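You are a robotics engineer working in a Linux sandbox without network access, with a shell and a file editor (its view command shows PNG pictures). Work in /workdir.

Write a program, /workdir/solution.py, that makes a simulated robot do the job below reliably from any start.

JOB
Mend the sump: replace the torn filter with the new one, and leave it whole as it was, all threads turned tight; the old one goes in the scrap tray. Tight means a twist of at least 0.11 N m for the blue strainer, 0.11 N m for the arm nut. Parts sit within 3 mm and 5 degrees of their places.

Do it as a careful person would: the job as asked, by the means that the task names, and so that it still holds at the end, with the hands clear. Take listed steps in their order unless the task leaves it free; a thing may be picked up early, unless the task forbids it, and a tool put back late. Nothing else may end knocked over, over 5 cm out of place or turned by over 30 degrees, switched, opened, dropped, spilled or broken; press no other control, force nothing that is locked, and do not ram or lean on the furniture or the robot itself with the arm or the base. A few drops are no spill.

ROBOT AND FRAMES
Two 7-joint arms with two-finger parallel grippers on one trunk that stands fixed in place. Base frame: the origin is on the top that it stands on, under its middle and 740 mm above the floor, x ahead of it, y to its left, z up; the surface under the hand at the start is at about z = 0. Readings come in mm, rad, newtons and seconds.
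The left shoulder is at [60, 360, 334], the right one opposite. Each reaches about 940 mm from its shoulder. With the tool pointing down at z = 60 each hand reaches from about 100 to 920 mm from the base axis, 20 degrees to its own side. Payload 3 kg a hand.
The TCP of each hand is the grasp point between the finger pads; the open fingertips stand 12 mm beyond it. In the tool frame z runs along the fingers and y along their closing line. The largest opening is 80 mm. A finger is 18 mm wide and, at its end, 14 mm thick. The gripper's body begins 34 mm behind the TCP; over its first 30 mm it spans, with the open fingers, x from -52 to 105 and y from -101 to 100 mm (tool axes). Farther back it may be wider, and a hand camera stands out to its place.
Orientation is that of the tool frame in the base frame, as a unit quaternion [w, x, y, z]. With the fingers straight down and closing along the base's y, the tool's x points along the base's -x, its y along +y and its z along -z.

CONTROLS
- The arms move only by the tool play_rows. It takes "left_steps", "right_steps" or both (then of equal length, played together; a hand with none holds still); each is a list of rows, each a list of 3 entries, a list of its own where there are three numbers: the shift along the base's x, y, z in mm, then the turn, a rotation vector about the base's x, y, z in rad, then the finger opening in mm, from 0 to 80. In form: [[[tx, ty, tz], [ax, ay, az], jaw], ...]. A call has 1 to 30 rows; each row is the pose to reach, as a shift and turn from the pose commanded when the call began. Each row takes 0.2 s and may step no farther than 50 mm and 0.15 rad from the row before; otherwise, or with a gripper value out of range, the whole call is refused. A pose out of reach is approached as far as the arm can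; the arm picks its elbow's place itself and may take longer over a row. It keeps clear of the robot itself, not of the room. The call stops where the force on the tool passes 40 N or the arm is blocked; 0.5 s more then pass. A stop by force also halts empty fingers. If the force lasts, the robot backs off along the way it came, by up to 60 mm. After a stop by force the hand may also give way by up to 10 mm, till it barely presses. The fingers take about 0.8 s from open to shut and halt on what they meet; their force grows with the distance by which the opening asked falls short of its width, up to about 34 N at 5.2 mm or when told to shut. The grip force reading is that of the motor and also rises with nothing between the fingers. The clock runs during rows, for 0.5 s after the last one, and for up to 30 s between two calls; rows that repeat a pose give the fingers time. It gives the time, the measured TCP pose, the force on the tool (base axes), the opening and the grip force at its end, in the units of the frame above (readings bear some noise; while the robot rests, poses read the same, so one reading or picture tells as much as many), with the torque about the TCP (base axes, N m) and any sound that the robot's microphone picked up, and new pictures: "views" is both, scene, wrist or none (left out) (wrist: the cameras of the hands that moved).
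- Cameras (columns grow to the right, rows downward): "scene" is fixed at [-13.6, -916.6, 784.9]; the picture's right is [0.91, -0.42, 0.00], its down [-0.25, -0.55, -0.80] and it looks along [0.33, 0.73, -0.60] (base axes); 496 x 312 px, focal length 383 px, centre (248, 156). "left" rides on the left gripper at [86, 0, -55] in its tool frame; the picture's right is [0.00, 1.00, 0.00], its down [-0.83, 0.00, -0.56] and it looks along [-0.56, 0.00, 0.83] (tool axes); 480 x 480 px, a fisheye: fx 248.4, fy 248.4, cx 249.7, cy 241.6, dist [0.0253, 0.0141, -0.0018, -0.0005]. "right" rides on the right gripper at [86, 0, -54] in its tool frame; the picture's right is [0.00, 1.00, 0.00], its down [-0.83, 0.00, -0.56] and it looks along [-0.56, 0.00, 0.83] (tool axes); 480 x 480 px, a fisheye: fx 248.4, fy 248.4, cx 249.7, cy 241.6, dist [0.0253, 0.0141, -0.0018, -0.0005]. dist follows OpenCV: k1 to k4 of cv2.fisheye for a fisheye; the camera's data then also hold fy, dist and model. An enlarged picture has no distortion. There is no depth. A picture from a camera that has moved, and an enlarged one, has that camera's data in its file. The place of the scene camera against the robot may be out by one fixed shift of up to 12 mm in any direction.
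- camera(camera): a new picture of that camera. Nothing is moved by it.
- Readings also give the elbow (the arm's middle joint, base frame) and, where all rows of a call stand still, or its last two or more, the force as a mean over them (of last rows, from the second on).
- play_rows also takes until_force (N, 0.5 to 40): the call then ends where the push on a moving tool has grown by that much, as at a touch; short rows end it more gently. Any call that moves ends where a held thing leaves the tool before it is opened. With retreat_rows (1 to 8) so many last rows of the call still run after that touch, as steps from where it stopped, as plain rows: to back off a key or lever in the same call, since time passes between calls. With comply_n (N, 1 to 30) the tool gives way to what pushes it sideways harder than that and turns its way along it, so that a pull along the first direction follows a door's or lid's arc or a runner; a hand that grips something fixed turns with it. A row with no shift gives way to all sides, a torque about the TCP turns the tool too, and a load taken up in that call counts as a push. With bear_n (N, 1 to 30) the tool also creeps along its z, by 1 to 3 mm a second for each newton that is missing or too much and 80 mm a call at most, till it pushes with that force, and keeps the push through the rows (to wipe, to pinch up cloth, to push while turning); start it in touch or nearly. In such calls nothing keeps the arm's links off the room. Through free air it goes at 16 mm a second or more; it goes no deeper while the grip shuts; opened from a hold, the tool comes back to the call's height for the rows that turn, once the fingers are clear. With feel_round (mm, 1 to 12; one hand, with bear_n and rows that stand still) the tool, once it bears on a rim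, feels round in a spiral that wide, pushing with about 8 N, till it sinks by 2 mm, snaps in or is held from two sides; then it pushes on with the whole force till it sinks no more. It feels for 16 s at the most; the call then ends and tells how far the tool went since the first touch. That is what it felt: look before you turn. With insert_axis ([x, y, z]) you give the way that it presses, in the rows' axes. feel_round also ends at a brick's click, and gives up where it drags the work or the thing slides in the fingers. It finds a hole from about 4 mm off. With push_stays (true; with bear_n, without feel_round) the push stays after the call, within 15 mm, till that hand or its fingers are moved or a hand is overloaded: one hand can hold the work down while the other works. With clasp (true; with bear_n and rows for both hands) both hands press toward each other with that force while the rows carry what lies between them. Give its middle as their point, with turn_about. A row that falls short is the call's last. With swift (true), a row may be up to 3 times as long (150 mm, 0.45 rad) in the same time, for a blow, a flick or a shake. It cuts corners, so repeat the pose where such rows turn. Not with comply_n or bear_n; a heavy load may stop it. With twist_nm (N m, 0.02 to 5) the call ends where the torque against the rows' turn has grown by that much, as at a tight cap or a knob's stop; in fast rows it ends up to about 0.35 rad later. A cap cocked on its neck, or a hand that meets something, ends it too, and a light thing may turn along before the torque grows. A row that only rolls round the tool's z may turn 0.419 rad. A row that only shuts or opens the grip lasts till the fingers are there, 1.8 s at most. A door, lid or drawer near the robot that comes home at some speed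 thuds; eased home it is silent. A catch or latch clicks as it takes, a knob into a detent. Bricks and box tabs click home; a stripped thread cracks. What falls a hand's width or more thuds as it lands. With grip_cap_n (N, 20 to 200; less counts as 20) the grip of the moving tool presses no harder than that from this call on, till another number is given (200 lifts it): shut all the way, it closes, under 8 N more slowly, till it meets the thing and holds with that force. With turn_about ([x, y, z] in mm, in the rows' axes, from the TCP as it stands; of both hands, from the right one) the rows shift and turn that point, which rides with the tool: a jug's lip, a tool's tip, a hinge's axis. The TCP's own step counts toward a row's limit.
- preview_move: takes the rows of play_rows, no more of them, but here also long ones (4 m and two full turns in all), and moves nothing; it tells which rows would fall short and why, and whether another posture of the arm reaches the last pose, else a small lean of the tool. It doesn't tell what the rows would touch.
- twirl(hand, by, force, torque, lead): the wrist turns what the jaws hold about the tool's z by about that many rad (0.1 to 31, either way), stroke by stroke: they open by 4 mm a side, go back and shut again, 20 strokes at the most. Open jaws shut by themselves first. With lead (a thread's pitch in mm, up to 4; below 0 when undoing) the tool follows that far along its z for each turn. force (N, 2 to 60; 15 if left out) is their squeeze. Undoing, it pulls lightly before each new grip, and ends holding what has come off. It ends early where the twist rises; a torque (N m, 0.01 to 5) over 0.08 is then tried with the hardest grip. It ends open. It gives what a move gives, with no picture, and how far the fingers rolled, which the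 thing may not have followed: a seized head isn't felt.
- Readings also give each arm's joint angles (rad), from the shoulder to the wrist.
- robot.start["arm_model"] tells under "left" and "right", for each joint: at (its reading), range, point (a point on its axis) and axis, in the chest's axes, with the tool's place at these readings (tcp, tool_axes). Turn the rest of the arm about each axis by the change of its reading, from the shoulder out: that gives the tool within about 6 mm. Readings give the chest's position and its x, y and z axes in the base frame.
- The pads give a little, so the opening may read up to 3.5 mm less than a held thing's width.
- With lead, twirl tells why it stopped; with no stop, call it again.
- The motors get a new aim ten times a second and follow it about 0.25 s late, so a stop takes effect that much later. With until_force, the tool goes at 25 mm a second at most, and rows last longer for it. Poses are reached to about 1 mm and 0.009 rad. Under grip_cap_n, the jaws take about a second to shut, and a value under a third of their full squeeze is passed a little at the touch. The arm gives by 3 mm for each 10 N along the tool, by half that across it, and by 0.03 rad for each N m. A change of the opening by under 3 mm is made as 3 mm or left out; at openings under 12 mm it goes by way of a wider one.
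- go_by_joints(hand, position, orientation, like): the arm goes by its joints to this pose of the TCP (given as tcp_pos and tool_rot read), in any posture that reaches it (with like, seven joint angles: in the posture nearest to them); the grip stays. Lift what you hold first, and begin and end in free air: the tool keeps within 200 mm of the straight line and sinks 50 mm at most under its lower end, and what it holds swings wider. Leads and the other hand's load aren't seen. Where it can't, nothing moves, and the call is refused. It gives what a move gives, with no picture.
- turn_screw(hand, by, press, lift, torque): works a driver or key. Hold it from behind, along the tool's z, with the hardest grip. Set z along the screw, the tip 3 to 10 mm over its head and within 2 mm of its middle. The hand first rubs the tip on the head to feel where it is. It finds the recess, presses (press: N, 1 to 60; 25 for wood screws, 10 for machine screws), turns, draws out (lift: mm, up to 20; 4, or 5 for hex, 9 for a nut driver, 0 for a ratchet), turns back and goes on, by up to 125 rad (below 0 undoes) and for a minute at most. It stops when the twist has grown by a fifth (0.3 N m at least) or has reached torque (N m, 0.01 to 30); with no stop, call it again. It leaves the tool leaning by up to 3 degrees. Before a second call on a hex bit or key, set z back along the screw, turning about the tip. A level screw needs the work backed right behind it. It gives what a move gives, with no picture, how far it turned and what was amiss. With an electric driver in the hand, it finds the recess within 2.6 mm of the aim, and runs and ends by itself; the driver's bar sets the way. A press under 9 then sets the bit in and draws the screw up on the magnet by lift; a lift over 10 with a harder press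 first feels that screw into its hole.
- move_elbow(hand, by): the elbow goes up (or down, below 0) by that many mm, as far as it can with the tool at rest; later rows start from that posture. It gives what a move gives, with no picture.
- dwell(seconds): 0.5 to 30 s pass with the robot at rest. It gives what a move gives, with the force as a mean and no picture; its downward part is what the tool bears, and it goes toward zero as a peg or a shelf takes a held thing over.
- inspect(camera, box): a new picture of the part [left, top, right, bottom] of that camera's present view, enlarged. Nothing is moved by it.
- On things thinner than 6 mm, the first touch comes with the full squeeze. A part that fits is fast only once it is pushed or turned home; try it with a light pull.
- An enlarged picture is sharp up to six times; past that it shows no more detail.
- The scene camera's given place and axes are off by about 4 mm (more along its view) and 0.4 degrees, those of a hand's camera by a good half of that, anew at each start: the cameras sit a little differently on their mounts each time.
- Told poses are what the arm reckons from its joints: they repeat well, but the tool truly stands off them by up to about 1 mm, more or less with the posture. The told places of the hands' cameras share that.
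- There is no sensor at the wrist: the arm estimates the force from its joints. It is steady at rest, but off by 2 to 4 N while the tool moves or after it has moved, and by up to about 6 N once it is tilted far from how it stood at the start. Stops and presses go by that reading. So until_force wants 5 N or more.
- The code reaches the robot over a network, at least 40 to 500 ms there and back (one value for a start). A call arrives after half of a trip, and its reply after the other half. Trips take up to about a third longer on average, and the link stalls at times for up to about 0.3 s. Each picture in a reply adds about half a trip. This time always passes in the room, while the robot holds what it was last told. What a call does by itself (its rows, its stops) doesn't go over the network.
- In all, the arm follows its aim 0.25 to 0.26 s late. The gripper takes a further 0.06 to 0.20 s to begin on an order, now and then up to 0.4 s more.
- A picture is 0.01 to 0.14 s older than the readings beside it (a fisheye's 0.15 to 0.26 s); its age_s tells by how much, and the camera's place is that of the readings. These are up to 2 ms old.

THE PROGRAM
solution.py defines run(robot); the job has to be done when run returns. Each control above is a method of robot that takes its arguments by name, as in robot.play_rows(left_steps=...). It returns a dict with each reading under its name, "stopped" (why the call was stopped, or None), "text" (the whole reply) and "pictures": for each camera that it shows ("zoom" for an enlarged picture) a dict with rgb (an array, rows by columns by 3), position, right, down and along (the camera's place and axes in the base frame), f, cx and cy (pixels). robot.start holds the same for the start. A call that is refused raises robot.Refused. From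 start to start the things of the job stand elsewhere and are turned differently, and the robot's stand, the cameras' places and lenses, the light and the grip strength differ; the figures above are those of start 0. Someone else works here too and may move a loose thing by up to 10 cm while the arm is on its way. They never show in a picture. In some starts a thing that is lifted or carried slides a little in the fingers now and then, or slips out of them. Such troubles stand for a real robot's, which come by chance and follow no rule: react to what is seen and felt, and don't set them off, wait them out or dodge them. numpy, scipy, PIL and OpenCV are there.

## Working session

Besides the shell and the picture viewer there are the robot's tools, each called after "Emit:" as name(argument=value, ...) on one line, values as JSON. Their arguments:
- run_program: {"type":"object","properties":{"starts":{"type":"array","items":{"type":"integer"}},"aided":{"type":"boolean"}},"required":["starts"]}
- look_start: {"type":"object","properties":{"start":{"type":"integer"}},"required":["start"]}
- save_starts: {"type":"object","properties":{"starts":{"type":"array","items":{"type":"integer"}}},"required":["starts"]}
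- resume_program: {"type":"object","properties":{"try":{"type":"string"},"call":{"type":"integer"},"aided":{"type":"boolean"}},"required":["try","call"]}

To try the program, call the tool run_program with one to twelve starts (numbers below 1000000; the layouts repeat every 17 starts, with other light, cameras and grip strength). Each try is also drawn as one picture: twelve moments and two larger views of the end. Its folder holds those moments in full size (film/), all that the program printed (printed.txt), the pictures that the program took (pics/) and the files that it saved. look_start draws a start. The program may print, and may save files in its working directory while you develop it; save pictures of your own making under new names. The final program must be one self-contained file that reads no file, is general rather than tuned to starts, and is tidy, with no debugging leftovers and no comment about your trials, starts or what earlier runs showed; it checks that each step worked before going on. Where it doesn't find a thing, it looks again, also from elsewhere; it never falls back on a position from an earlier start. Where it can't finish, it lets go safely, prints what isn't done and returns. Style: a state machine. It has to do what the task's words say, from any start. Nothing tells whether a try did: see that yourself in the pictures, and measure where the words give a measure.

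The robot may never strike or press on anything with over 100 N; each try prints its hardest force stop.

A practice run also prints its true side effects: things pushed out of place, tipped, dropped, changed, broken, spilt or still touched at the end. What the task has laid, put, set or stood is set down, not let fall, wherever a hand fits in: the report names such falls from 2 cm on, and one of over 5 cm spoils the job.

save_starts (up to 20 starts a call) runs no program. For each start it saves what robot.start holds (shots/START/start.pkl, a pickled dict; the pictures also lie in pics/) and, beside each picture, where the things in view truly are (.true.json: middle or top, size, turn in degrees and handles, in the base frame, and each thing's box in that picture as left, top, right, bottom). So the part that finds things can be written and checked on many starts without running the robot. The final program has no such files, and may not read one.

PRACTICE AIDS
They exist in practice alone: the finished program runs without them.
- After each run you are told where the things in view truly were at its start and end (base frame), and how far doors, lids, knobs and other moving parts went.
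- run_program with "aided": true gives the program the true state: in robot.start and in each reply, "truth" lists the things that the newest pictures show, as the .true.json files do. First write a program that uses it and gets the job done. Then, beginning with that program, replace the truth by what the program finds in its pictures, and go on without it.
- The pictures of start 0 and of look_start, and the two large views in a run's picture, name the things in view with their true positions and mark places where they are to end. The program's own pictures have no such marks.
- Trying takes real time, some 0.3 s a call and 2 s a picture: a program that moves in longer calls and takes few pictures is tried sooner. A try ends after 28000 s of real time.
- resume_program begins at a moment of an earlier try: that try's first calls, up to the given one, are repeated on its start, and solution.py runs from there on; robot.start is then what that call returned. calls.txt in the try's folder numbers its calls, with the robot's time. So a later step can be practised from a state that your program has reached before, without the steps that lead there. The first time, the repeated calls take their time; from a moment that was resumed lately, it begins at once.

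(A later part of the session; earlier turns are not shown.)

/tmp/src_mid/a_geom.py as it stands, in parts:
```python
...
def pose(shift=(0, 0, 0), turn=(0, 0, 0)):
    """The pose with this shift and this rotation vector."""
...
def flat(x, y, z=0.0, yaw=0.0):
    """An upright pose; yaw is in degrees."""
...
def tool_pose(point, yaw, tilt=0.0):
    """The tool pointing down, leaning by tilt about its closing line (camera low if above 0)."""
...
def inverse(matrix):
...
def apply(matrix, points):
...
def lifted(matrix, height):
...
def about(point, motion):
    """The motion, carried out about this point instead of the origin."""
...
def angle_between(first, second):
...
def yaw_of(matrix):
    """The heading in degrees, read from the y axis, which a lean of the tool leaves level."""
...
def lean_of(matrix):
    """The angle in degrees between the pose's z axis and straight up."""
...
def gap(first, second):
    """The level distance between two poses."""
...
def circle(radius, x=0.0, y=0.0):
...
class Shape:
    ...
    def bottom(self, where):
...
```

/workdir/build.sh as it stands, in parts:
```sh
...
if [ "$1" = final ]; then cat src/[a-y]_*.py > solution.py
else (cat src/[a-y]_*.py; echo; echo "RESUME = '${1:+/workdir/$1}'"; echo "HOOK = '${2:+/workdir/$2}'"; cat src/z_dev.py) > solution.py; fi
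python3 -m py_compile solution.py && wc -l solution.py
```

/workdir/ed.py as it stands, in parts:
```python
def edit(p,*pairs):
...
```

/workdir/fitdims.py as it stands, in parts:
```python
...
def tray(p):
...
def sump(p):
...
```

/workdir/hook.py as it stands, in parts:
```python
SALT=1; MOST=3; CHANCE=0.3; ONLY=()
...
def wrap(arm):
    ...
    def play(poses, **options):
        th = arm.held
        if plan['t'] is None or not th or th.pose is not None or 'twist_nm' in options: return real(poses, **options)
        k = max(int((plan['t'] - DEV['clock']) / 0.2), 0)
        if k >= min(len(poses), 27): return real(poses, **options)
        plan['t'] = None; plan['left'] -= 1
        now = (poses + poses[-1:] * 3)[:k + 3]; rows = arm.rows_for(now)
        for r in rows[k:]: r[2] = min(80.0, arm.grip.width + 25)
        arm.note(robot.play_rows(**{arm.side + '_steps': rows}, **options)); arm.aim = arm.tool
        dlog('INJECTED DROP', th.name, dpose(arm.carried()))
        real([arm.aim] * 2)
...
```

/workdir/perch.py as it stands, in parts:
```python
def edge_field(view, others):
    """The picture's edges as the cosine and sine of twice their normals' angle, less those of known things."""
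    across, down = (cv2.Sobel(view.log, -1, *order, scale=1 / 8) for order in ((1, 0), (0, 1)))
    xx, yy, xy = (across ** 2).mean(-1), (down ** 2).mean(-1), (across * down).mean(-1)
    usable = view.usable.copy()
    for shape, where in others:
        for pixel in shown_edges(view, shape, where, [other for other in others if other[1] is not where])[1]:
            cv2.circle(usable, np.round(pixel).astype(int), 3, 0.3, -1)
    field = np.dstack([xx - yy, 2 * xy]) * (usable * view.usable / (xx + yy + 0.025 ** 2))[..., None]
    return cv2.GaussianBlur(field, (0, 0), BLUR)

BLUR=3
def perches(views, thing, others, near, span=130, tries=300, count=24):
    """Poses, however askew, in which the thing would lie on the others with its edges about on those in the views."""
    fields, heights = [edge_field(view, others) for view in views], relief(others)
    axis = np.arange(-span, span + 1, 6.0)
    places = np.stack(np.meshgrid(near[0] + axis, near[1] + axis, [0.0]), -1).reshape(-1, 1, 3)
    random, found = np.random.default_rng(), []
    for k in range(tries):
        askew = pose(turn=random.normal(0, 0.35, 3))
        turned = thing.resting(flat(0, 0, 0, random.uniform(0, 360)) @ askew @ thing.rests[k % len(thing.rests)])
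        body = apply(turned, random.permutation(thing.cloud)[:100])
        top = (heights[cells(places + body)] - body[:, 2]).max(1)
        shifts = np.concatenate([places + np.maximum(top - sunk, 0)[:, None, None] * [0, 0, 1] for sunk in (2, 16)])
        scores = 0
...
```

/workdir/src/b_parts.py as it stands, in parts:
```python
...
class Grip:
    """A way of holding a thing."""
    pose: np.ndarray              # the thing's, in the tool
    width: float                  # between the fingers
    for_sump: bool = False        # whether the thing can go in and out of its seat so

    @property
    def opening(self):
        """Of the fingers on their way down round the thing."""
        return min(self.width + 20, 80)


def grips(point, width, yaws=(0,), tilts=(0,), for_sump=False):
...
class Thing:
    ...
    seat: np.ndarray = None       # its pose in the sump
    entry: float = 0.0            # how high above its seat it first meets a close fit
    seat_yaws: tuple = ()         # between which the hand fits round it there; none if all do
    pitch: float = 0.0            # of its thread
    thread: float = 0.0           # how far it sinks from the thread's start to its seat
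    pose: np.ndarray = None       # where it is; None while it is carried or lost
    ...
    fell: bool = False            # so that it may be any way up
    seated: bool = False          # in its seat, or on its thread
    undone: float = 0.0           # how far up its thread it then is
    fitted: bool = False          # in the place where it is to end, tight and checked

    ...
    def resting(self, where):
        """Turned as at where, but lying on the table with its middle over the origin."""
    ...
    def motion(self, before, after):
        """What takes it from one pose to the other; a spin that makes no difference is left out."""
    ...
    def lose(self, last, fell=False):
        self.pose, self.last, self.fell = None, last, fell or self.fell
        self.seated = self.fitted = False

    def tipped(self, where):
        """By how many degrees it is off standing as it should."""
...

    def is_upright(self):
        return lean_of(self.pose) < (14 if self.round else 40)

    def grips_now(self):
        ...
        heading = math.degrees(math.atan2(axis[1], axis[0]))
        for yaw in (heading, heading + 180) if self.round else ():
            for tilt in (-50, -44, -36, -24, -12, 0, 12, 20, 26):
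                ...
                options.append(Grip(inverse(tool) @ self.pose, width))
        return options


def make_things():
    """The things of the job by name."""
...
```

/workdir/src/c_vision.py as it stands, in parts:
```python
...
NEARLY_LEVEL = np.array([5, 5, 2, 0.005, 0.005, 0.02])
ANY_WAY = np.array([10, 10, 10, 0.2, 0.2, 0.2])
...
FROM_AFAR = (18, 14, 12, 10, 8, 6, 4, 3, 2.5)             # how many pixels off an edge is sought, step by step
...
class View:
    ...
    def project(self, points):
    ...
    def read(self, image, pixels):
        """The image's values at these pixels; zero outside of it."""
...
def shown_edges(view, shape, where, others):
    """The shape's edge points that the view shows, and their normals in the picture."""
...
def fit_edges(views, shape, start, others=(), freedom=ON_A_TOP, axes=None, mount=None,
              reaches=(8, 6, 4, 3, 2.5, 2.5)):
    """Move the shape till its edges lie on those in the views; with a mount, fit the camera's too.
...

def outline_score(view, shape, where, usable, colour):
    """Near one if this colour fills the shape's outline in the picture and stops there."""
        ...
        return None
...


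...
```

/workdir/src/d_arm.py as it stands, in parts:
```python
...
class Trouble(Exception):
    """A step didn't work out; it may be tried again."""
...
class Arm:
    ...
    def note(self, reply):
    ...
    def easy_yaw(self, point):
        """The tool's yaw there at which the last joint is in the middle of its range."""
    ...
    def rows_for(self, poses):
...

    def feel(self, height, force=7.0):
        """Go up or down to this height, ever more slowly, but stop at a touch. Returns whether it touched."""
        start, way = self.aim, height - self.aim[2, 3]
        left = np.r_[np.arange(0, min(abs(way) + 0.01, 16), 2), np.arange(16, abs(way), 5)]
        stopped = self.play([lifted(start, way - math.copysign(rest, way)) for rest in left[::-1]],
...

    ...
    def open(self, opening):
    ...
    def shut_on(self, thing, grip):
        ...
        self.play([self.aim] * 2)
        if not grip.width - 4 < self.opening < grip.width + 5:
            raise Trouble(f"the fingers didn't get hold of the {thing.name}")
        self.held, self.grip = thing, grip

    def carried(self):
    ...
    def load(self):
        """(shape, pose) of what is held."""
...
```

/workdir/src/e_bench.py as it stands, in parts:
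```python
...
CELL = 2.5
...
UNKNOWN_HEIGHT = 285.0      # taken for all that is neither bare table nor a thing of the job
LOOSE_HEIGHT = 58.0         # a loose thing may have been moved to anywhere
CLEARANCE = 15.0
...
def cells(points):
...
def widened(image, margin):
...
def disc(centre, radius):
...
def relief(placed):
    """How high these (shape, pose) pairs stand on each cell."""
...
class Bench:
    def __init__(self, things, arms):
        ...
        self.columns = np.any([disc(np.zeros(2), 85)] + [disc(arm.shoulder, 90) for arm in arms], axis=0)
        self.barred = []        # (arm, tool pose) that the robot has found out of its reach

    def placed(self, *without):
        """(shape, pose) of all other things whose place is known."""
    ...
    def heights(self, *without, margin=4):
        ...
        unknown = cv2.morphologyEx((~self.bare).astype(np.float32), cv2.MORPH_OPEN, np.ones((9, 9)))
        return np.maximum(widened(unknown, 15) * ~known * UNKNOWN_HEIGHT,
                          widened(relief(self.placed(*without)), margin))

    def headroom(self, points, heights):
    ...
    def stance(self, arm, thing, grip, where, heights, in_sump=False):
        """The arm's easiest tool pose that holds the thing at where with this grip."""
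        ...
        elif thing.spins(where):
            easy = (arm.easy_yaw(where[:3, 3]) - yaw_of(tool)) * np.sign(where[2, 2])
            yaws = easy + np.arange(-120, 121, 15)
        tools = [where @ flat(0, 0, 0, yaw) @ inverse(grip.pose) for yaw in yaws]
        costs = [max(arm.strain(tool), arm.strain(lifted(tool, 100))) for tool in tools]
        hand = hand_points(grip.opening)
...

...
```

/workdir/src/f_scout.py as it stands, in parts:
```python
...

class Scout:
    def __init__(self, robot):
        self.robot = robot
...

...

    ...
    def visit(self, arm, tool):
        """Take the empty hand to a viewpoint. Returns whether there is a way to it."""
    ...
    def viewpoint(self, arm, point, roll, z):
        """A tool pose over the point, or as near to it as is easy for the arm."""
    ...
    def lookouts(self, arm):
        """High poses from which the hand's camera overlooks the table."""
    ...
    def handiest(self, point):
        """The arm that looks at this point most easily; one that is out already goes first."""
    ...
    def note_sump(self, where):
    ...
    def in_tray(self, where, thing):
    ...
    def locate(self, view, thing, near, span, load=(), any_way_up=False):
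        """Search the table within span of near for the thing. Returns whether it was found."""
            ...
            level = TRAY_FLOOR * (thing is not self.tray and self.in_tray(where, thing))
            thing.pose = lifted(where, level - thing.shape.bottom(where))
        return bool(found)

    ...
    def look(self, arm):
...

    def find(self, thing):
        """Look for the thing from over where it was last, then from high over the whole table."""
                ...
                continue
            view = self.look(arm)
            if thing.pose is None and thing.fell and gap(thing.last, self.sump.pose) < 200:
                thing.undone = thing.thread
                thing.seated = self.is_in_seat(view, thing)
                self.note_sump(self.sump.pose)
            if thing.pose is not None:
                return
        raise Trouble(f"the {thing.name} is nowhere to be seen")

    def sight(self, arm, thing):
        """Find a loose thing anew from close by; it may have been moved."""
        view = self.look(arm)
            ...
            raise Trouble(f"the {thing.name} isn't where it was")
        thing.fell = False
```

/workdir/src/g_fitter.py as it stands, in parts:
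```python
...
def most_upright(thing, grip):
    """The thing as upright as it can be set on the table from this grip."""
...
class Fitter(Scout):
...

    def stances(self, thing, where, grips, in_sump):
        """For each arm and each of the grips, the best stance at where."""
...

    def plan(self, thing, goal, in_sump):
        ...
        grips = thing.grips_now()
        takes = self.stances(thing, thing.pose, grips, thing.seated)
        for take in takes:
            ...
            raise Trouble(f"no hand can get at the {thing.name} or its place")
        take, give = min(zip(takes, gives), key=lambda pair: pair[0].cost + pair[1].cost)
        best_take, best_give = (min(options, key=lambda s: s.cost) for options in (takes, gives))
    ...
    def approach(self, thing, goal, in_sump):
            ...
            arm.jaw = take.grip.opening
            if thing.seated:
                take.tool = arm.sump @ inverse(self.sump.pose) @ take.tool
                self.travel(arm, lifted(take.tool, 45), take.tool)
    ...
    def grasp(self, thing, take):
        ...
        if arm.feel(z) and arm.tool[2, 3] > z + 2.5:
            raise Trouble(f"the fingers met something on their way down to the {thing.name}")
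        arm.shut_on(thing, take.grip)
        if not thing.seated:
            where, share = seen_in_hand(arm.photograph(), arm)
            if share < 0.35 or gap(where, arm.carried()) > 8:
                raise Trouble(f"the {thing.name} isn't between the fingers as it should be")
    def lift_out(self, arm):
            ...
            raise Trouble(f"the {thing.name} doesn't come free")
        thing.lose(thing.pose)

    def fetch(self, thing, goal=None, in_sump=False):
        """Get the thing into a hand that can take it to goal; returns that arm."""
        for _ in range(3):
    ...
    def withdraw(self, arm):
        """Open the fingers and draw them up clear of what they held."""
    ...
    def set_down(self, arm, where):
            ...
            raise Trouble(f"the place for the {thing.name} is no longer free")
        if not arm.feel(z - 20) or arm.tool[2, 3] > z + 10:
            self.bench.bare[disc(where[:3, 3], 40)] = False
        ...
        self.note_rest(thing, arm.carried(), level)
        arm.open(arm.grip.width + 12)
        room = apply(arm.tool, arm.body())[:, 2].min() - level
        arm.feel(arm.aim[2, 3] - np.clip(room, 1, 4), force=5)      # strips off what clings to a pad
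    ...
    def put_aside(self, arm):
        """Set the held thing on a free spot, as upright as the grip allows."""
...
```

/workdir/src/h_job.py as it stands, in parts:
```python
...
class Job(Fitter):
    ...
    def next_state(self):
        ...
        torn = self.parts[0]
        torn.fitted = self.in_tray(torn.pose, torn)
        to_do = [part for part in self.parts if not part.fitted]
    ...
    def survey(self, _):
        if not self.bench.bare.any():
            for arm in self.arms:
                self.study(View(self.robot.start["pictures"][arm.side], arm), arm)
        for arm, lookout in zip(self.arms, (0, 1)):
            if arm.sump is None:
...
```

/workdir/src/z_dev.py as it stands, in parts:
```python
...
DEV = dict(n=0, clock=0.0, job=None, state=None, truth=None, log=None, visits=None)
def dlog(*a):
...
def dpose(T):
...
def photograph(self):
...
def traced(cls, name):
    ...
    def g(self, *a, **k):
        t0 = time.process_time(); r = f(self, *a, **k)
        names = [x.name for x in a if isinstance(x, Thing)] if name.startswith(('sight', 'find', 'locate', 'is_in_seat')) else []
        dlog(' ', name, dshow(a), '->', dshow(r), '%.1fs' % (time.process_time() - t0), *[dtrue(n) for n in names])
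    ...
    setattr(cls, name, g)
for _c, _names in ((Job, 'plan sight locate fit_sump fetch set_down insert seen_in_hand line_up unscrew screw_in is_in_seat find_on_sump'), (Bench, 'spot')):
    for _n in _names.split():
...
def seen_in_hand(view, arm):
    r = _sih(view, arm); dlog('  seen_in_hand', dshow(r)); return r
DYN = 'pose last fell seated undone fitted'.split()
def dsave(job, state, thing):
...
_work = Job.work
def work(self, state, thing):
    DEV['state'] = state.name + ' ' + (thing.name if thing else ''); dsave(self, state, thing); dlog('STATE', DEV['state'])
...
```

```bash
cd /workdir && cp -r src src_029 && cat > e1.py <<'E'
from ed import edit
edit('src/b_parts.py',
('''    for_sump: bool = False        # whether the thing can go in and out of its seat so

    @property
    def opening(self):
        """Of the fingers on their way down round the thing."""
        return min(self.width + 20, 80)
''','''    for_sump: bool = False        # whether the thing can go in and out of its seat so
    askew: bool = False           # the fingers meet it at an angle, and may turn it as they shut

    @property
    def opening(self):
        """Of the fingers on their way down round the thing."""
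        return 80 if self.askew else min(self.width + 20, 80)
'''),
('''    seated: bool = False          # in its seat, or on its thread
''','''    perched: bool = False         # on other things, not flat on the table
    seated: bool = False          # in its seat, or on its thread
'''),
('''        self.seated = self.fitted = False
''','''        self.perched = self.seated = self.fitted = False
'''),
('''    def is_upright(self):
''','''    def flips(self):
        """Half turns about its middle, after which its outline is much the same."""
        return [about(self.middle, pose(turn=turn)) for turn in np.r_[[[0, 0, 0]], math.pi * np.eye(3)]]

    def is_upright(self):
'''),
(('''        for yaw in (heading, heading + 180) if self.round else ():''','''        return options'''),
'''        for skew in (0, 22, -22, 45, -45) if self.round else ():
            for yaw in (heading + skew, heading + skew + 180):
                for tilt in (-24, -12, 0, 12, 26) if skew else (-50, -44, -36, -24, -12, 0, 12, 20, 26):
                    tool = tool_pose((0, 0, 0), yaw, tilt)
                    z, width = self.waists[int(tool[:3, 2] @ axis > 0)]
                    tool[:3, 3] = apply(self.pose, (0, 0, self.middle[2] if skew else z)) - 6 * tool[:3, 2]
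                    options.append(Grip(inverse(tool) @ self.pose, width, askew=skew != 0))
'''))
edit('src/c_vision.py',
('''def outline_score(''','''def edge_field(view, others):
    """The cosine and sine of twice the angle of the picture's edges; faint for those of the others."""
    across, down = (cv2.Sobel(view.log, -1, *order, scale=1 / 8) for order in ((1, 0), (0, 1)))
    xx, yy, xy = (across ** 2).mean(-1), (down ** 2).mean(-1), (across * down).mean(-1)
    weight = np.ones_like(xx)
    for shape, where in others:
        for pixel in shown_edges(view, shape, where, others)[1]:
            cv2.circle(weight, np.round(pixel).astype(int), 3, 0.3, -1)
    weight *= view.usable / (xx + yy + 0.025 ** 2)
    return cv2.GaussianBlur(np.dstack([weight * (xx - yy), weight * 2 * xy]), (0, 0), 3)


def edge_scores(view, field, shape, where, shifts):
    """How well the shape's edges lie on those of the edge field, after each of these shifts."""
    points, _, normals = shown_edges(view, shape, pose(shifts.mean(0)) @ where, ())
    if len(points) < 12:
        return np.zeros(len(shifts))
    every = 1 + len(points) // 50
    x, y = normals[::every].T
    seen = view.read(field, view.project(shifts[:, None] + apply(where, points[::every])))
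    return (seen * np.c_[x * x - y * y, 2 * x * y]).sum(-1).mean(-1)


def outline_score('''))
edit('src/d_arm.py',
('''    def feel(self, height, force=7.0):
        """Go up or down to this height, ever more slowly, but stop at a touch. Returns whether it touched."""''',
'''    def feel(self, height, force=7.0, slow=16):
        """Go up or down to this height, the last of it slowly, but stop at a touch. Returns whether it touched."""'''),
('''np.r_[np.arange(0, min(abs(way) + 0.01, 16), 2), np.arange(16, abs(way), 5)]''','''np.r_[np.arange(0, min(abs(way) + 0.01, slow), 2), np.arange(slow, abs(way), 5)]'''),
('''        if not grip.width - 4 < self.opening < grip.width + 5:''','''        if not grip.width - 4 < self.opening < (77 if grip.askew else grip.width + 5):'''),
('''        self.held, self.grip = thing, grip
''','''        self.held, self.grip = thing, replace(grip, width=self.opening) if grip.askew else grip
'''))
edit('src/e_bench.py',
('''LOOSE_HEIGHT = 58.0 ''','''SLOPES = (None, 4.0, 1.6)   # at which it may be taken to rise, as the leaflet does, if a hand must get near it
LOOSE_HEIGHT = 58.0 '''),
('''        self.barred = []        # (arm, tool pose) that the robot has found out of its reach
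''','''        self.barred = []        # (arm, tool pose) that the robot has found out of its reach
        self.slope, self.corner = None, None    # one of SLOPES, and the point round which it holds
'''),
('''        return np.maximum(widened(unknown, 15) * ~known * UNKNOWN_HEIGHT,
                          widened(relief(self.placed(*without)), margin))
''','''        tall = widened(unknown, 15) * ~known * UNKNOWN_HEIGHT
        if self.slope:
            rising = self.slope * CELL * ndimage.distance_transform_edt(unknown)
            tall = np.where(disc(self.corner, 170), np.minimum(tall, rising), tall)
        return np.maximum(tall, widened(relief(self.placed(*without)), margin))

    def lies_free(self, thing):
        """Whether the thing's place is known, and clear of the other things."""
        if thing.pose is None:
            return False
        inward = thing.middle - thing.cloud
        core = apply(thing.pose, thing.cloud + 5 * inward / (1 + np.linalg.norm(inward, axis=1, keepdims=True)))
        return (core[:, 2] - relief(self.placed(thing))[cells(core)]).min() > -2
'''),
('''            easy = (arm.easy_yaw(where[:3, 3]) - yaw_of(tool)) * np.sign(where[2, 2])
            yaws = easy + np.arange(-120, 121, 15)
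        tools = [where @ flat(0, 0, 0, yaw) @ inverse(grip.pose) for yaw in yaws]
''','''            yaws = arm.easy_yaw(where[:3, 3]) - yaw_of(tool) + np.arange(-120, 121, 15)
        tools = [about(where[:3, 3], flat(0, 0, 0, yaw)) @ tool for yaw in yaws]
'''))
edit('src/f_scout.py',
('''class Scout:
''','''def perches(views, thing, others, near, tries=360, count=30):
    """Poses round near, however askew, in which the thing lies on the others and looks as the views do."""
    fields, heights = [edge_field(view, others) for view in views], relief(others)
    steps = np.arange(-132, 133, 6.0)
    places = np.stack(np.meshgrid(near[0] + steps, near[1] + steps), -1).reshape(-1, 2)
    random, found = np.random.default_rng(), []
    for k in range(tries):
        askew = flat(0, 0, 0, random.uniform(0, 360)) @ pose(turn=random.normal(0, 0.3, 3))
        turned = thing.resting(askew @ thing.rests[k % len(thing.rests)])
        body = apply(turned, random.permutation(thing.cloud)[:100])
        levels = (heights[cells(places[:, None] + body[:, :2])] - body[:, 2]).max(1)
        shifts = np.concatenate([np.c_[places, np.maximum(levels - sunk, 0)] for sunk in (2, 16)])
        scores = sum(edge_scores(view, field, thing.shape, turned, shifts) for view, field in zip(views, fields))
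        found.append((scores.max(), pose(shifts[np.argmax(scores)]) @ turned))
    return [where for _, where in sorted(found, key=lambda entry: -entry[0])[:count]]


def find_askew(views, thing, others, near, guesses):
    """The pose in which the thing, any way up, explains the views best; None if none does."""
    def fit(start):
        where, share, _ = fit_edges(views, thing.shape, start, others, ANY_WAY, reaches=FROM_AFAR[3:])
        return share, where

    def best(fits, count):
        return sorted(fits, key=lambda entry: -entry[0])[:count]

    fits = best(map(fit, guesses + perches(views, thing, others, near)), 4)
    share, where = best([fit(where @ flip) for _, where in fits for flip in thing.flips()] + fits, 1)[0]
    if thing.reversible and lean_of(where) > 90:
        where = where @ thing.flips()[1]
    return where if share > 0.62 else None


class Scout:
'''),
('''            thing.pose = lifted(where, level - thing.shape.bottom(where))
''','''            thing.pose, thing.perched = lifted(where, level - thing.shape.bottom(where)), False
'''),
(('''    def find(self, thing):''','''    def sight('''),
'''    def is_located(self, thing):
        return self.bench.lies_free(thing) if thing.fell else thing.pose is not None

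    def examine(self, thing, near):
        """Look round near from up to three sides. Returns whether it is then known how the thing lies."""
        arm, views = self.handiest(near[:3, 3]), []
        for roll in (0, 90, -90):
            if not self.is_located(thing) and self.visit(arm, self.viewpoint(arm, near[:3, 3], roll, 250)):
                views.append(self.look(arm))
        if self.is_located(thing) or not thing.fell:
            return thing.pose is not None
        seat = self.sump.pose @ lifted(thing.seat, thing.thread)
        guesses = [seat] if thing.pose is None else [seat, thing.pose]
        where = find_askew(views, thing, self.bench.placed(thing), near[:3, 3], guesses) if views else None
        if where is None:
            thing.pose = None
            return False
        off = thing.motion(seat, where)
        x, y, z = apply(where, thing.middle) - apply(seat, thing.middle)
        thing.seated = math.hypot(x, y) < 3 and -thing.thread - 5 < z < 5 and angle_between(off, np.eye(4)) < 6
        thing.pose, thing.perched, thing.undone = where, not thing.seated, np.clip(thing.thread + z, 0, thing.thread)
        self.note_sump(self.sump.pose)
        return True

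    def find(self, thing):
        """Look for the thing where it was last, then from high over the table, then on other things."""
        if thing.last is not None and self.examine(thing, thing.last):
            return
        for arm in self.arms:
            for lookout in self.lookouts(arm):
                if self.visit(arm, lookout):
                    self.look(arm)
                if thing.pose is not None and self.examine(thing, thing.pose):
                    return
        hosts = [other.pose for other in self.things.values() if other.pose is not None and other.radius > 70]
        if not (thing.fell and any(self.examine(thing, host) for host in hosts[::-1])):
            raise Trouble(f"the {thing.name} is nowhere to be seen")

'''),
(('''        view = self.look(arm)
        if not self.locate(view, thing, thing.pose[:3, 3], 160''','''        thing.fell = False'''),
'''        view = self.look(arm)
        if thing.perched:
            thing.pose, share, _ = fit_edges([view], thing.shape, thing.pose, self.bench.placed(thing), NEARLY_LEVEL)
            found = share > 0.5
        else:
            found = (self.locate(view, thing, thing.pose[:3, 3], 160, arm.load(), any_way_up=True)
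                     and self.is_located(thing))
        if not found:
            thing.lose(thing.pose, fell=thing is not self.tray)
            raise Trouble(f"the {thing.name} isn't where it was")
'''))
edit('src/g_fitter.py',
(('''        takes = self.stances(thing, thing.pose, grips, thing.seated)''','''        take, give = min(zip'''),
'''        self.bench.slope, self.bench.corner = None, thing.pose[:3, 3]
        gives = None if goal is None else self.stances(thing, goal, grips, in_sump)
        for self.bench.slope in SLOPES:
            takes = self.stances(thing, thing.pose, grips, thing.seated)
            if any(take.tool is not None for take in takes):
                break
        for take in takes:
            take.cost += 0.3 * (not take.grip.for_sump) + thing.tipped(most_upright(thing, take.grip)) / 50
        gives = gives or takes
        if not all(any(stance.tool is not None for stance in options) for options in (takes, gives)):
            self.bench.barred.clear()
            self.doubt(thing)
            raise Trouble(f"no hand can get at the {thing.name} or its place")
'''),
('''    def stances(self''','''    def doubt(self, thing):
        """Have the thing looked for anew, unless it is known to be in the sump."""
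        if thing.fell or not thing.seated:
            thing.lose(thing.pose, fell=True)

    def stances(self'''),
('''            raise Trouble(f"the fingers met something''','''            self.doubt(thing)
            raise Trouble(f"the fingers met something'''),
('''        if not thing.seated:
            where, share = seen_in_hand(arm.photograph(), arm)
''','''        if take.grip.askew:
            view, turns = arm.photograph(), range(-60, 61, 15)
            starts = [about(arm.tool[:3, 3], flat(0, 0, 0, turn)) @ thing.pose for turn in turns]
            where = max((fit_edges([view], thing.shape, start) for start in starts), key=lambda fit: fit[1])[0]
            arm.grip = replace(arm.grip, pose=inverse(arm.tool) @ where)
        elif not thing.seated:
            where, share = seen_in_hand(arm.photograph(), arm)
'''),
('''        thing.lose(thing.pose)

    def fetch''','''        thing.lose(thing.pose)
        self.bench.slope = None

    def fetch'''),
('''arm.feel(z - 20) or''','''arm.feel(z - 20, slow=30) or'''))
edit('src/h_job.py',
('''torn.fitted = self.in_tray(torn.pose, torn)''','''torn.fitted = self.in_tray(torn.pose, torn) and not torn.perched'''),
(('''        for arm in self.arms:
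            if arm.held and arm.held.pose is None:
                arm.feel(arm.aim''','''    def work'''),
'''        self.bench.slope = None
        for arm in self.arms:
            carried = arm.held if arm.held and arm.held.pose is None else None
            if carried and not arm.feel(arm.aim[2, 3] + 25, force=20):
                self.put_aside(arm)
            elif carried or arm.aim[2, 3] < 200:
                if carried:
                    carried.lose(arm.carried(), fell=True)
                self.withdraw(arm)

'''))
edit('src/z_dev.py',("is_in_seat find_on_sump","is_in_seat examine"),("'locate', 'is_in_seat')","'locate', 'is_in_seat', 'examine')"),("DYN = 'pose last fell seated","DYN = 'pose last fell perched seated"))
E
cat ed.py; python3 e1.py && ./build.sh && cat smoke.py | head -50
```

```text
def edit(p,*pairs):
    s=open(p).read()
    for a,b in pairs:
        if isinstance(a,tuple):
            i=s.index(a[0]); j=s.index(a[1],i) if a[1] else len(s); s=s[:i]+b+s[j:]
        else:
            assert a in s,(p,a); s=s.replace(a,b)
    open(p,'w').write(s)
1991 solution.py
"""Run solution.py against a crude fake robot for a few calls, to catch slips of the pen."""
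import os,pickle,sys,copy
os.chdir('/workdir/tmp'); sys.path.insert(0,'/workdir')
import solution
class R:
    class Refused(Exception): pass
    start=pickle.load(open('/workdir/shots/0/start.pkl','rb')); n=0
    def __getattr__(s,name):
        def f(**k):
            R.n+=1
            if R.n>8: print('smoke ok'); os._exit(0)
            return dict(s.start,stopped=None,text='every row is in reach')
        return f
solution.run(R())
```

```bash
cd /workdir && cat > e2.py <<'E'
from ed import edit
edit('src/d_arm.py',("self.held, self.grip = thing, replace(grip, width=self.opening) if grip.askew else grip","self.held, self.grip = thing, grip"))
edit('src/g_fitter.py',("        arm.open(arm.grip.width + 12)\n        room","        arm.open(arm.opening + 13)\n        room"),
('''        if thing.seated:
            rise = np.clip''','''        if thing.seated or thing.perched:
            rise = np.clip'''))
edit('drops.py',("or 'twist_nm' in options: return","or 'twist_nm' in options or ('until_force' in options and (poses[-1][2, 3] < arm.aim[2, 3] or options['until_force'] == 9)): return"))
E
python3 e2.py; cat > drops2.py <<'E'
# practice only: let carried things fall on or beside the sump and the tray
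import random, zlib
rng = random.Random(zlib.crc32(robot.start['pictures']['left']['rgb'].tobytes()) + SALT)
plan = dict(d=None, left=MOST)
_lift = job.lift_out
def lift_out(arm):
    _lift(arm); plan['d'] = None
    if plan['left'] and (not ONLY or arm.held.name in ONLY) and not DEV['state'].startswith('STAND') and rng.random() < CHANCE:
        plan['d'] = rng.uniform(8, 130); plan['tray'] = arm.held.name == 'torn filter' and rng.random() < 0.4
        if plan['tray']: plan['d'] = rng.uniform(35, 80)
job.lift_out = lift_out
def wrap(arm):
    real = arm.play
    def play(poses, **options):
        th = arm.held
        if plan['d'] is None or not th or th.pose is not None or options: return real(poses, **options)
        centre = job.tray.pose if plan['tray'] else job.sump.pose @ th.seat
        f = [gap(p @ arm.grip.pose, centre) - plan['d'] for p in [arm.aim] + poses]
        ks = [k for k in range(len(poses)) if f[k] * f[k + 1] < 0]
        if not ks: return real(poses, **options)
        k = ks[0]; a = ([arm.aim] + poses)[k]; mid = a.copy(); mid[:3, 3] += (poses[k][:3, 3] - a[:3, 3]) * f[k] / (f[k] - f[k + 1])
        plan['d'] = None; plan['left'] -= 1
        real(poses[:k] + [mid, mid]); rows = arm.rows_for([mid] * 2)
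        for r in rows: r[2] = min(80.0, arm.grip.width + 25)
        arm.note(robot.play_rows(**{arm.side + '_steps': rows}))
        dlog('INJECTED DROP', th.name, dpose(arm.carried()))
        real([arm.aim] * 2)
    arm.play = play
for a in job.arms: wrap(a)
E
(echo "SALT=1; MOST=4; CHANCE=0.4; ONLY=()"; cat drops2.py) > hook.py; ./build.sh "" hook.py && python3 -u smoke.py && cat > t6.py <<'E'
from dv import *
for f in ['d_arm','e_bench','f_scout']: exec(open(f'/workdir/src/{f}.py').read())
things=make_things()
for name,fs in (('torn filter',['29_start47/v235','29_start47/v238']),('torn filter',['29_start58/v263','29_start58/v266']),('spray arm',['27_start48/v153'])):
    views=[load(f'runs/0{f}.pkl') for f in fs]; d=views[0].d; th=things[name]
    others=[(things[k].shape,p) for k,p in d['poses'].items() if p is not None and k!=name]
    print(d['truth'][name]['centre'],d['truth'][name]['tilt'],[v.d['who'] for v in views]); t0=time.time()
    w=find_askew(views,th,others,d['last'][name][:3,3],[]); print(time.time()-t0, w is not None and (apply(w,th.middle).round(),lean_of(w)))
E
python3 t6.py
```

```text
1991 solution.py
smoke ok
[368.0, -159.0, 61.0] 128 ['find', 'find']
16.76816701889038 (array([ 367., -159.,   60.]), 51.919428218637975)
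[508.0, -463.0, 39.0] 61 ['find', 'sight']
7.898263454437256 False
[413.0, -70.0, 13.0] 174 ['find']
11.514143943786621 (array([414., -69.,  19.]), 164.4091531004563)
```

Emit:
run_program(starts=[0,1,2,3,4,5,6,7,8,9,10,11], aided=true)

```text
start 0: the program ran to its end; ended at 365 s after 187 calls; force stops 0; side effects: none; picture: runs/030_start0/film.png
truly, at the start (base frame, mm): filter middle [252.0, -309.0, 29.0], turned 118.0 degrees; steel screen middle [320.0, -50.0, 81.0], turned -90.0 degrees; spray arm middle [320.0, -95.0, 123.0], turned -90.0 degrees; blue strainer middle [320.0, -10.0, 72.0], turned -90.0 degrees; arm nut middle [320.0, -95.0, 146.0], turned -90.0 degrees; scrap tray top [361.0, -405.0, 4.0], turned -95.0 degrees; sump leaflet middle [564.0, 181.0, 133.0], turned -84.0 degrees; scrap tray middle [361.0, -405.0, 14.0], turned -95.0 degrees
truly, at the end (base frame, mm): filter middle [252.0, -309.0, 29.0], turned 118.0 degrees; steel screen middle [320.0, -50.0, 81.0], turned -90.0 degrees; spray arm middle [95.0, -18.0, 11.0], turned -86.0 degrees; blue strainer middle [320.0, -10.0, 72.0], turned -90.0 degrees; arm nut middle [361.0, -48.0, 84.0], turned -3.0 degrees; scrap tray top [361.0, -405.0, 4.0], turned -95.0 degrees
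@134 TAKE_OFF arm nut: Trouble: the arm nut slipped in the left hand.
@159 TAKE_OFF spray arm: Trouble: the spray arm slipped in the right hand.
@184 TAKE_OFF blue strainer: Trouble: no hand can get at the blue strainer or its place.
@184 TAKE_OFF blue strainer: Trouble: no hand can get at the blue strainer or its place.
@184 RECOVER : Giving up: can't take the blue strainer off the sump.
@187 RECOVER : Not in place: torn filter, filter, steel screen, blue strainer, spray arm, arm nut

start 1: the program ran to its end; ended at 437 s after 226 calls; force stops 0; side effects: none; picture: runs/030_start1/film.png
truly, at the start (base frame, mm): filter middle [148.0, -210.0, 29.0], turned 145.0 degrees; steel screen middle [370.0, -100.0, 81.0], turned -90.0 degrees; spray arm middle [370.0, -145.0, 123.0], turned -90.0 degrees; blue strainer middle [370.0, -60.0, 72.0], turned -90.0 degrees; arm nut middle [370.0, -145.0, 146.0], turned -90.0 degrees; scrap tray top [469.0, -356.0, 4.0], turned -59.0 degrees; sump leaflet middle [603.0, 118.0, 133.0], turned -87.0 degrees; scrap tray middle [469.0, -356.0, 14.0], turned -59.0 degrees
truly, at the end (base frame, mm): filter middle [148.0, -210.0, 29.0], turned 145.0 degrees; steel screen middle [370.0, -100.0, 99.0], turned -93.0 degrees; spray arm middle [249.0, 149.0, 11.0], turned -119.0 degrees; blue strainer middle [410.0, 390.0, 25.0], turned -176.0 degrees; arm nut middle [190.0, -110.0, 11.0], turned -97.0 degrees; scrap tray top [469.0, -356.0, 4.0], turned -59.0 degrees
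@213 TAKE_OFF steel screen: Trouble: the steel screen slipped in the right hand.
@223 SCRAP torn filter: Trouble: no hand can get at the torn filter or its place.
@223 SCRAP torn filter: Trouble: no hand can get at the torn filter or its place.
@223 RECOVER : Giving up: can't put the torn filter in the scrap tray.
@226 RECOVER : Not in place: torn filter, filter, steel screen, blue strainer, spray arm, arm nut

start 2: the program ran to its end; ended at 851 s after 414 calls; force stops 0; side effects: dw torn was dropped, not set down; picture: runs/030_start2/film.png
truly, at the start (base frame, mm): filter middle [133.0, -210.0, 29.0], turned -41.0 degrees; steel screen middle [370.0, -100.0, 81.0], turned -90.0 degrees; spray arm middle [370.0, -145.0, 123.0], turned -90.0 degrees; blue strainer middle [370.0, -60.0, 72.0], turned -90.0 degrees; arm nut middle [370.0, -145.0, 146.0], turned -90.0 degrees; scrap tray top [262.0, -428.0, 4.0], turned 10.0 degrees; sump leaflet middle [590.0, 130.0, 133.0], turned -78.0 degrees; scrap tray middle [262.0, -428.0, 14.0], turned 10.0 degrees
truly, at the end (base frame, mm): 
@134 TAKE_OFF arm nut: Trouble: the arm nut slipped in the left hand.
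@197 TAKE_OFF blue strainer: Trouble: the blue strainer slipped in the left hand.
@263 SCRAP torn filter: Trouble: the torn filter slipped in the right hand.
@356 PUT_IN filter: Trouble: the filter slipped in the left hand.
@366 STAND_UP filter: Trouble: no hand can get at the filter or its place.
@375 STAND_UP filter: Trouble: no hand can get at the filter or its place.
@411 RECOVER : Giving up: can't find the filter.
@414 RECOVER : Not in place: filter, steel screen, blue strainer, spray arm, arm nut

start 3: the program ran to its end; ended at 3421 s after 1865 calls; force stops 0; side effects: dw torn was dropped, not set down; picture: runs/030_start3/film.png
truly, at the start (base frame, mm): filter middle [245.0, -350.0, 29.0], turned 87.0 degrees; steel screen middle [370.0, -150.0, 81.0], turned -90.0 degrees; spray arm middle [370.0, -195.0, 123.0], turned -90.0 degrees; blue strainer middle [370.0, -110.0, 72.0], turned -90.0 degrees; arm nut middle [370.0, -195.0, 146.0], turned -90.0 degrees; scrap tray top [523.0, -362.0, 4.0], turned -125.0 degrees; sump leaflet middle [586.0, 138.0, 133.0], turned -90.0 degrees
truly, at the end (base frame, mm): steel screen middle [371.0, -151.0, 81.0], turned -90.0 degrees; spray arm middle [370.0, -196.0, 123.0], turned -90.0 degrees; blue strainer middle [370.0, -110.0, 72.0], turned 88.0 degrees; arm nut middle [370.0, -195.0, 146.0], turned -29.0 degrees; torn filter middle [524.0, -365.0, 33.0], turned 67.0 degrees; scrap tray top [523.0, -362.0, 4.0], turned -125.0 degrees
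@184 TAKE_OFF blue strainer: Trouble: the blue strainer slipped in the left hand.
@250 SCRAP torn filter: Trouble: the torn filter slipped in the right hand.
@268 STAND_UP torn filter: Trouble: there is no clear way for the right hand.
@295 SCRAP torn filter: Trouble: the torn filter slipped in the right hand.
@432 PUT_IN filter: Trouble: the filter slipped in the left hand.
@601 PUT_IN blue strainer: Trouble: the blue strainer slipped in the left hand.
@608 PUT_IN blue strainer: Trouble: no hand can get at the blue strainer or its place.
@616 PUT_IN blue strainer: Trouble: no hand can get at the blue strainer or its place.
@686 STAND_UP blue strainer: Trouble: there is no clear way for the right hand.
@778 PUT_IN blue strainer: Trouble: the blue strainer has slid in the fingers.
@1862 PUT_IN arm nut: Giving up: can't check the work.
@1865 PUT_IN arm nut: Not in place: nothing

start 4: the program ran to its end; ended at 625 s after 291 calls; force stops 0; side effects: dw torn was dropped, not set down; picture: runs/030_start4/film.png
truly, at the start (base frame, mm): filter middle [279.0, -256.0, 29.0], turned -67.0 degrees; steel screen middle [320.0, -50.0, 81.0], turned -90.0 degrees; spray arm middle [320.0, -95.0, 123.0], turned -90.0 degrees; blue strainer middle [320.0, -10.0, 72.0], turned -90.0 degrees; arm nut middle [320.0, -95.0, 146.0], turned -90.0 degrees; scrap tray top [506.0, -351.0, 4.0], turned -92.0 degrees; sump leaflet middle [582.0, 182.0, 133.0], turned -87.0 degrees; scrap tray middle [506.0, -351.0, 14.0], turned -92.0 degrees
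truly, at the end (base frame, mm): filter middle [279.0, -256.0, 29.0], turned -67.0 degrees; steel screen middle [571.0, -551.0, 11.0], turned -90.0 degrees; spray arm middle [392.0, -472.0, 11.0], turned 120.0 degrees; blue strainer middle [269.0, 231.0, 23.0], turned 149.0 degrees; arm nut middle [351.0, 171.0, 11.0], turned -55.0 degrees; torn filter middle [323.0, -10.0, 61.0], turned -100.0 degrees; scrap tray top [506.0, -351.0, 4.0], turned -92.0 degrees
@153 TAKE_OFF spray arm: Trouble: the spray arm has slid in the fingers.
@196 TAKE_OFF blue strainer: Trouble: the blue strainer slipped in the left hand.
@234 SCRAP torn filter: Trouble: the torn filter slipped in the left hand.
@243 STAND_UP torn filter: Trouble: no hand can get at the torn filter or its place.
@252 STAND_UP torn filter: Trouble: no hand can get at the torn filter or its place.
@288 RECOVER : Giving up: can't find the torn filter.
@291 RECOVER : Not in place: torn filter, filter, steel screen, blue strainer, spray arm, arm nut

start 5: the program ran to its end; ended at 808 s after 465 calls; force stops 0; side effects: none; picture: runs/030_start5/film.png
truly, at the start (base frame, mm): filter middle [416.0, -254.0, 29.0], turned 156.0 degrees; steel screen middle [320.0, -50.0, 81.0], turned -90.0 degrees; spray arm middle [320.0, -95.0, 123.0], turned -90.0 degrees; blue strainer middle [320.0, -10.0, 72.0], turned -90.0 degrees; arm nut middle [320.0, -95.0, 146.0], turned -90.0 degrees; scrap tray top [298.0, -420.0, 4.0], turned -121.0 degrees; sump leaflet middle [585.0, 210.0, 133.0], turned -88.0 degrees
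truly, at the end (base frame, mm): filter middle [320.0, -11.0, 41.0], turned 170.0 degrees; steel screen middle [321.0, -50.0, 81.0], turned -90.0 degrees; spray arm middle [549.0, -330.0, 11.0], turned -120.0 degrees; blue strainer middle [465.0, 185.0, 23.0], turned 178.0 degrees; arm nut middle [345.0, 187.0, 11.0], turned -60.0 degrees; torn filter middle [300.0, -421.0, 33.0], turned -102.0 degrees; scrap tray top [298.0, -420.0, 4.0], turned -121.0 degrees
@326 PUT_IN filter: Trouble: the filter slipped in the left hand.
@357 PUT_IN filter: Trouble: the filter slipped in the right hand.
@443 PUT_IN blue strainer: Trouble: the blue strainer slipped in the left hand.
@447 STAND_UP blue strainer: Trouble: no hand can get at the blue strainer or its place.
@450 STAND_UP blue strainer: Trouble: no hand can get at the blue strainer or its place.
@462 RECOVER : Giving up: can't find the blue strainer.
@465 RECOVER : Not in place: blue strainer, spray arm, arm nut

start 6: the program ran to its end; ended at 1231 s after 719 calls; force stops 0; side effects: none; picture: runs/030_start6/film.png
truly, at the start (base frame, mm): filter middle [254.0, -283.0, 29.0], turned -134.0 degrees; steel screen middle [320.0, -50.0, 81.0], turned -90.0 degrees; spray arm middle [320.0, -95.0, 123.0], turned -90.0 degrees; blue strainer middle [320.0, -10.0, 72.0], turned -90.0 degrees; arm nut middle [320.0, -95.0, 146.0], turned -90.0 degrees; scrap tray top [407.0, -386.0, 4.0], turned -61.0 degrees; scrap tray middle [407.0, -386.0, 14.0], turned -61.0 degrees; sump leaflet middle [526.0, 269.0, 133.0], turned -91.0 degrees
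truly, at the end (base frame, mm): steel screen middle [320.0, -51.0, 81.0], turned -90.0 degrees; spray arm middle [320.0, -94.0, 123.0], turned -90.0 degrees; blue strainer middle [320.0, -10.0, 72.0], turned -137.0 degrees; arm nut middle [320.0, -95.0, 146.0], turned -103.0 degrees; torn filter middle [408.0, -386.0, 33.0], turned -126.0 degrees; scrap tray top [407.0, -386.0, 4.0], turned -61.0 degrees
@341 PUT_IN blue strainer: Trouble: the blue strainer slipped in the left hand.
@393 PUT_IN blue strainer: Trouble: the blue strainer slipped in the right hand.
@564 PUT_IN arm nut: Trouble: the arm nut slipped in the right hand.
@719 CHECK : The sump is mended.

start 7: the program ran to its end; ended at 404 s after 218 calls; force stops 0; side effects: none; picture: runs/030_start7/film.png
truly, at the start (base frame, mm): filter middle [235.0, -485.0, 29.0], turned 67.0 degrees; steel screen middle [370.0, -200.0, 81.0], turned -90.0 degrees; spray arm middle [370.0, -245.0, 123.0], turned -90.0 degrees; blue strainer middle [370.0, -160.0, 72.0], turned -90.0 degrees; arm nut middle [370.0, -245.0, 146.0], turned -90.0 degrees; scrap tray top [479.0, -492.0, 4.0], turned -106.0 degrees; scrap tray middle [479.0, -492.0, 14.0], turned -106.0 degrees; sump leaflet middle [577.0, 149.0, 133.0], turned -72.0 degrees
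truly, at the end (base frame, mm): filter middle [235.0, -485.0, 29.0], turned 67.0 degrees; steel screen middle [371.0, -200.0, 99.0], turned -93.0 degrees; spray arm middle [270.0, 91.0, 11.0], turned -120.0 degrees; blue strainer middle [530.0, -169.0, 25.0], turned 162.0 degrees; arm nut middle [190.0, -130.0, 11.0], turned -98.0 degrees; torn filter middle [370.0, -160.0, 41.0], turned -90.0 degrees; scrap tray top [479.0, -492.0, 4.0], turned -106.0 degrees
@205 TAKE_OFF steel screen: Trouble: the steel screen slipped in the right hand.
@215 SCRAP torn filter: Trouble: no hand can get at the torn filter or its place.
@215 SCRAP torn filter: Trouble: no hand can get at the torn filter or its place.
@215 RECOVER : Giving up: can't put the torn filter in the scrap tray.
@218 RECOVER : Not in place: torn filter, filter, steel screen, blue strainer, spray arm, arm nut

start 8: the program ran to its end; ended at 319 s after 168 calls; force stops 0; side effects: none; picture: runs/030_start8/film.png
truly, at the start (base frame, mm): filter middle [266.0, -239.0, 29.0], turned 58.0 degrees; steel screen middle [320.0, -50.0, 81.0], turned -90.0 degrees; spray arm middle [320.0, -95.0, 123.0], turned -90.0 degrees; blue strainer middle [320.0, -10.0, 72.0], turned -90.0 degrees; arm nut middle [320.0, -95.0, 146.0], turned -90.0 degrees; scrap tray top [404.0, -423.0, 4.0], turned -67.0 degrees; sump leaflet middle [536.0, 243.0, 133.0], turned -92.0 degrees; scrap tray middle [404.0, -423.0, 14.0], turned -67.0 degrees
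truly, at the end (base frame, mm): filter middle [266.0, -239.0, 29.0], turned 58.0 degrees; steel screen middle [320.0, -50.0, 81.0], turned -90.0 degrees; spray arm middle [367.0, -128.0, 88.0], turned -91.0 degrees; blue strainer middle [320.0, -10.0, 72.0], turned -90.0 degrees; arm nut middle [490.0, -210.0, 11.0], turned -84.0 degrees; scrap tray top [404.0, -423.0, 4.0], turned -67.0 degrees
@155 TAKE_OFF spray arm: Trouble: the spray arm slipped in the right hand.
@165 TAKE_OFF blue strainer: Trouble: no hand can get at the blue strainer or its place.
@165 TAKE_OFF blue strainer: Trouble: no hand can get at the blue strainer or its place.
@165 RECOVER : Giving up: can't take the blue strainer off the sump.
@168 RECOVER : Not in place: torn filter, filter, steel screen, blue strainer, spray arm, arm nut

start 9: the program ran to its end; ended at 1124 s after 691 calls; force stops 0; side effects: none; picture: runs/030_start9/film.png
truly, at the start (base frame, mm): filter middle [307.0, -406.0, 29.0], turned 92.0 degrees; steel screen middle [320.0, -50.0, 81.0], turned -90.0 degrees; spray arm middle [320.0, -95.0, 123.0], turned -90.0 degrees; blue strainer middle [320.0, -10.0, 72.0], turned -90.0 degrees; arm nut middle [320.0, -95.0, 146.0], turned -90.0 degrees; scrap tray top [478.0, -289.0, 4.0], turned -94.0 degrees; sump leaflet middle [550.0, 148.0, 133.0], turned -84.0 degrees; scrap tray middle [478.0, -289.0, 14.0], turned -94.0 degrees
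truly, at the end (base frame, mm): 
@190 TAKE_OFF blue strainer: Trouble: the blue strainer slipped in the left hand.
@209 TAKE_OFF steel screen: Trouble: the steel screen slipped in the right hand.
@234 SCRAP torn filter: Trouble: the torn filter slipped in the left hand.
@261 SCRAP torn filter: Trouble: the place for the torn filter is no longer free.
@290 SCRAP torn filter: Trouble: the place for the torn filter is no longer free.
@316 SCRAP torn filter: Trouble: the torn filter slipped in the right hand.
@358 SCRAP torn filter: Trouble: the torn filter slipped in the right hand.
@688 RECOVER : Giving up: can't put the torn filter in the scrap tray.
@691 RECOVER : Not in place: torn filter, filter, steel screen, blue strainer, spray arm, arm nut

start 10: the program ran to its end; ended at 456 s after 230 calls; force stops 0; side effects: none; picture: runs/030_start10/film.png
truly, at the start (base frame, mm): filter middle [418.0, -462.0, 29.0], turned 138.0 degrees; steel screen middle [370.0, -100.0, 81.0], turned -90.0 degrees; spray arm middle [370.0, -145.0, 123.0], turned -90.0 degrees; blue strainer middle [370.0, -60.0, 72.0], turned -90.0 degrees; arm nut middle [370.0, -145.0, 146.0], turned -90.0 degrees; scrap tray top [346.0, -325.0, 4.0], turned 63.0 degrees; sump leaflet middle [609.0, 208.0, 133.0], turned -92.0 degrees; scrap tray middle [346.0, -325.0, 14.0], turned 63.0 degrees
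truly, at the end (base frame, mm): filter middle [418.0, -462.0, 29.0], turned 138.0 degrees; steel screen middle [328.0, 67.0, 54.0], turned -88.0 degrees; spray arm middle [571.0, -269.0, 11.0], turned -135.0 degrees; blue strainer middle [445.0, 493.0, 23.0], turned 163.0 degrees; arm nut middle [189.0, -130.0, 11.0], turned -108.0 degrees; torn filter middle [370.0, -61.0, 41.0], turned -91.0 degrees; scrap tray top [346.0, -325.0, 4.0], turned 63.0 degrees
@192 TAKE_OFF blue strainer: Trouble: the blue strainer slipped in the left hand.
@217 TAKE_OFF steel screen: Trouble: the steel screen slipped in the right hand.
@227 SCRAP torn filter: Trouble: no hand can get at the torn filter or its place.
@227 SCRAP torn filter: Trouble: no hand can get at the torn filter or its place.
@227 RECOVER : Giving up: can't put the torn filter in the scrap tray.
@230 RECOVER : Not in place: torn filter, filter, steel screen, blue strainer, spray arm, arm nut

start 11: the program ran to its end; ended at 380 s after 206 calls; force stops 0; side effects: none; picture: runs/030_start11/film.png
truly, at the start (base frame, mm): filter middle [80.0, -187.0, 29.0], turned -116.0 degrees; steel screen middle [320.0, -50.0, 81.0], turned -90.0 degrees; spray arm middle [320.0, -95.0, 123.0], turned -90.0 degrees; blue strainer middle [320.0, -10.0, 72.0], turned -90.0 degrees; arm nut middle [320.0, -95.0, 146.0], turned -90.0 degrees; scrap tray top [391.0, -289.0, 4.0], turned 62.0 degrees; sump leaflet middle [513.0, 285.0, 133.0], turned -86.0 degrees; scrap tray middle [391.0, -289.0, 14.0], turned 62.0 degrees
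truly, at the end (base frame, mm): filter middle [80.0, -187.0, 29.0], turned -116.0 degrees; steel screen middle [320.0, -50.0, 81.0], turned -90.0 degrees; spray arm middle [571.0, -270.0, 11.0], turned -105.0 degrees; blue strainer middle [256.0, -60.0, 102.0], turned 137.0 degrees; arm nut middle [490.0, -170.0, 11.0], turned -79.0 degrees; torn filter middle [320.0, -10.0, 41.0], turned -90.0 degrees; scrap tray top [391.0, -289.0, 4.0], turned 62.0 degrees
@193 TAKE_OFF blue strainer: Trouble: the blue strainer slipped in the left hand.
@203 TAKE_OFF steel screen: Trouble: no hand can get at the steel screen or its place.
@203 TAKE_OFF steel screen: Trouble: no hand can get at the steel screen or its place.
@203 RECOVER : Giving up: can't take the steel screen off the sump.
@206 RECOVER : Not in place: torn filter, filter, steel screen, blue strainer, spray arm, arm nut
```

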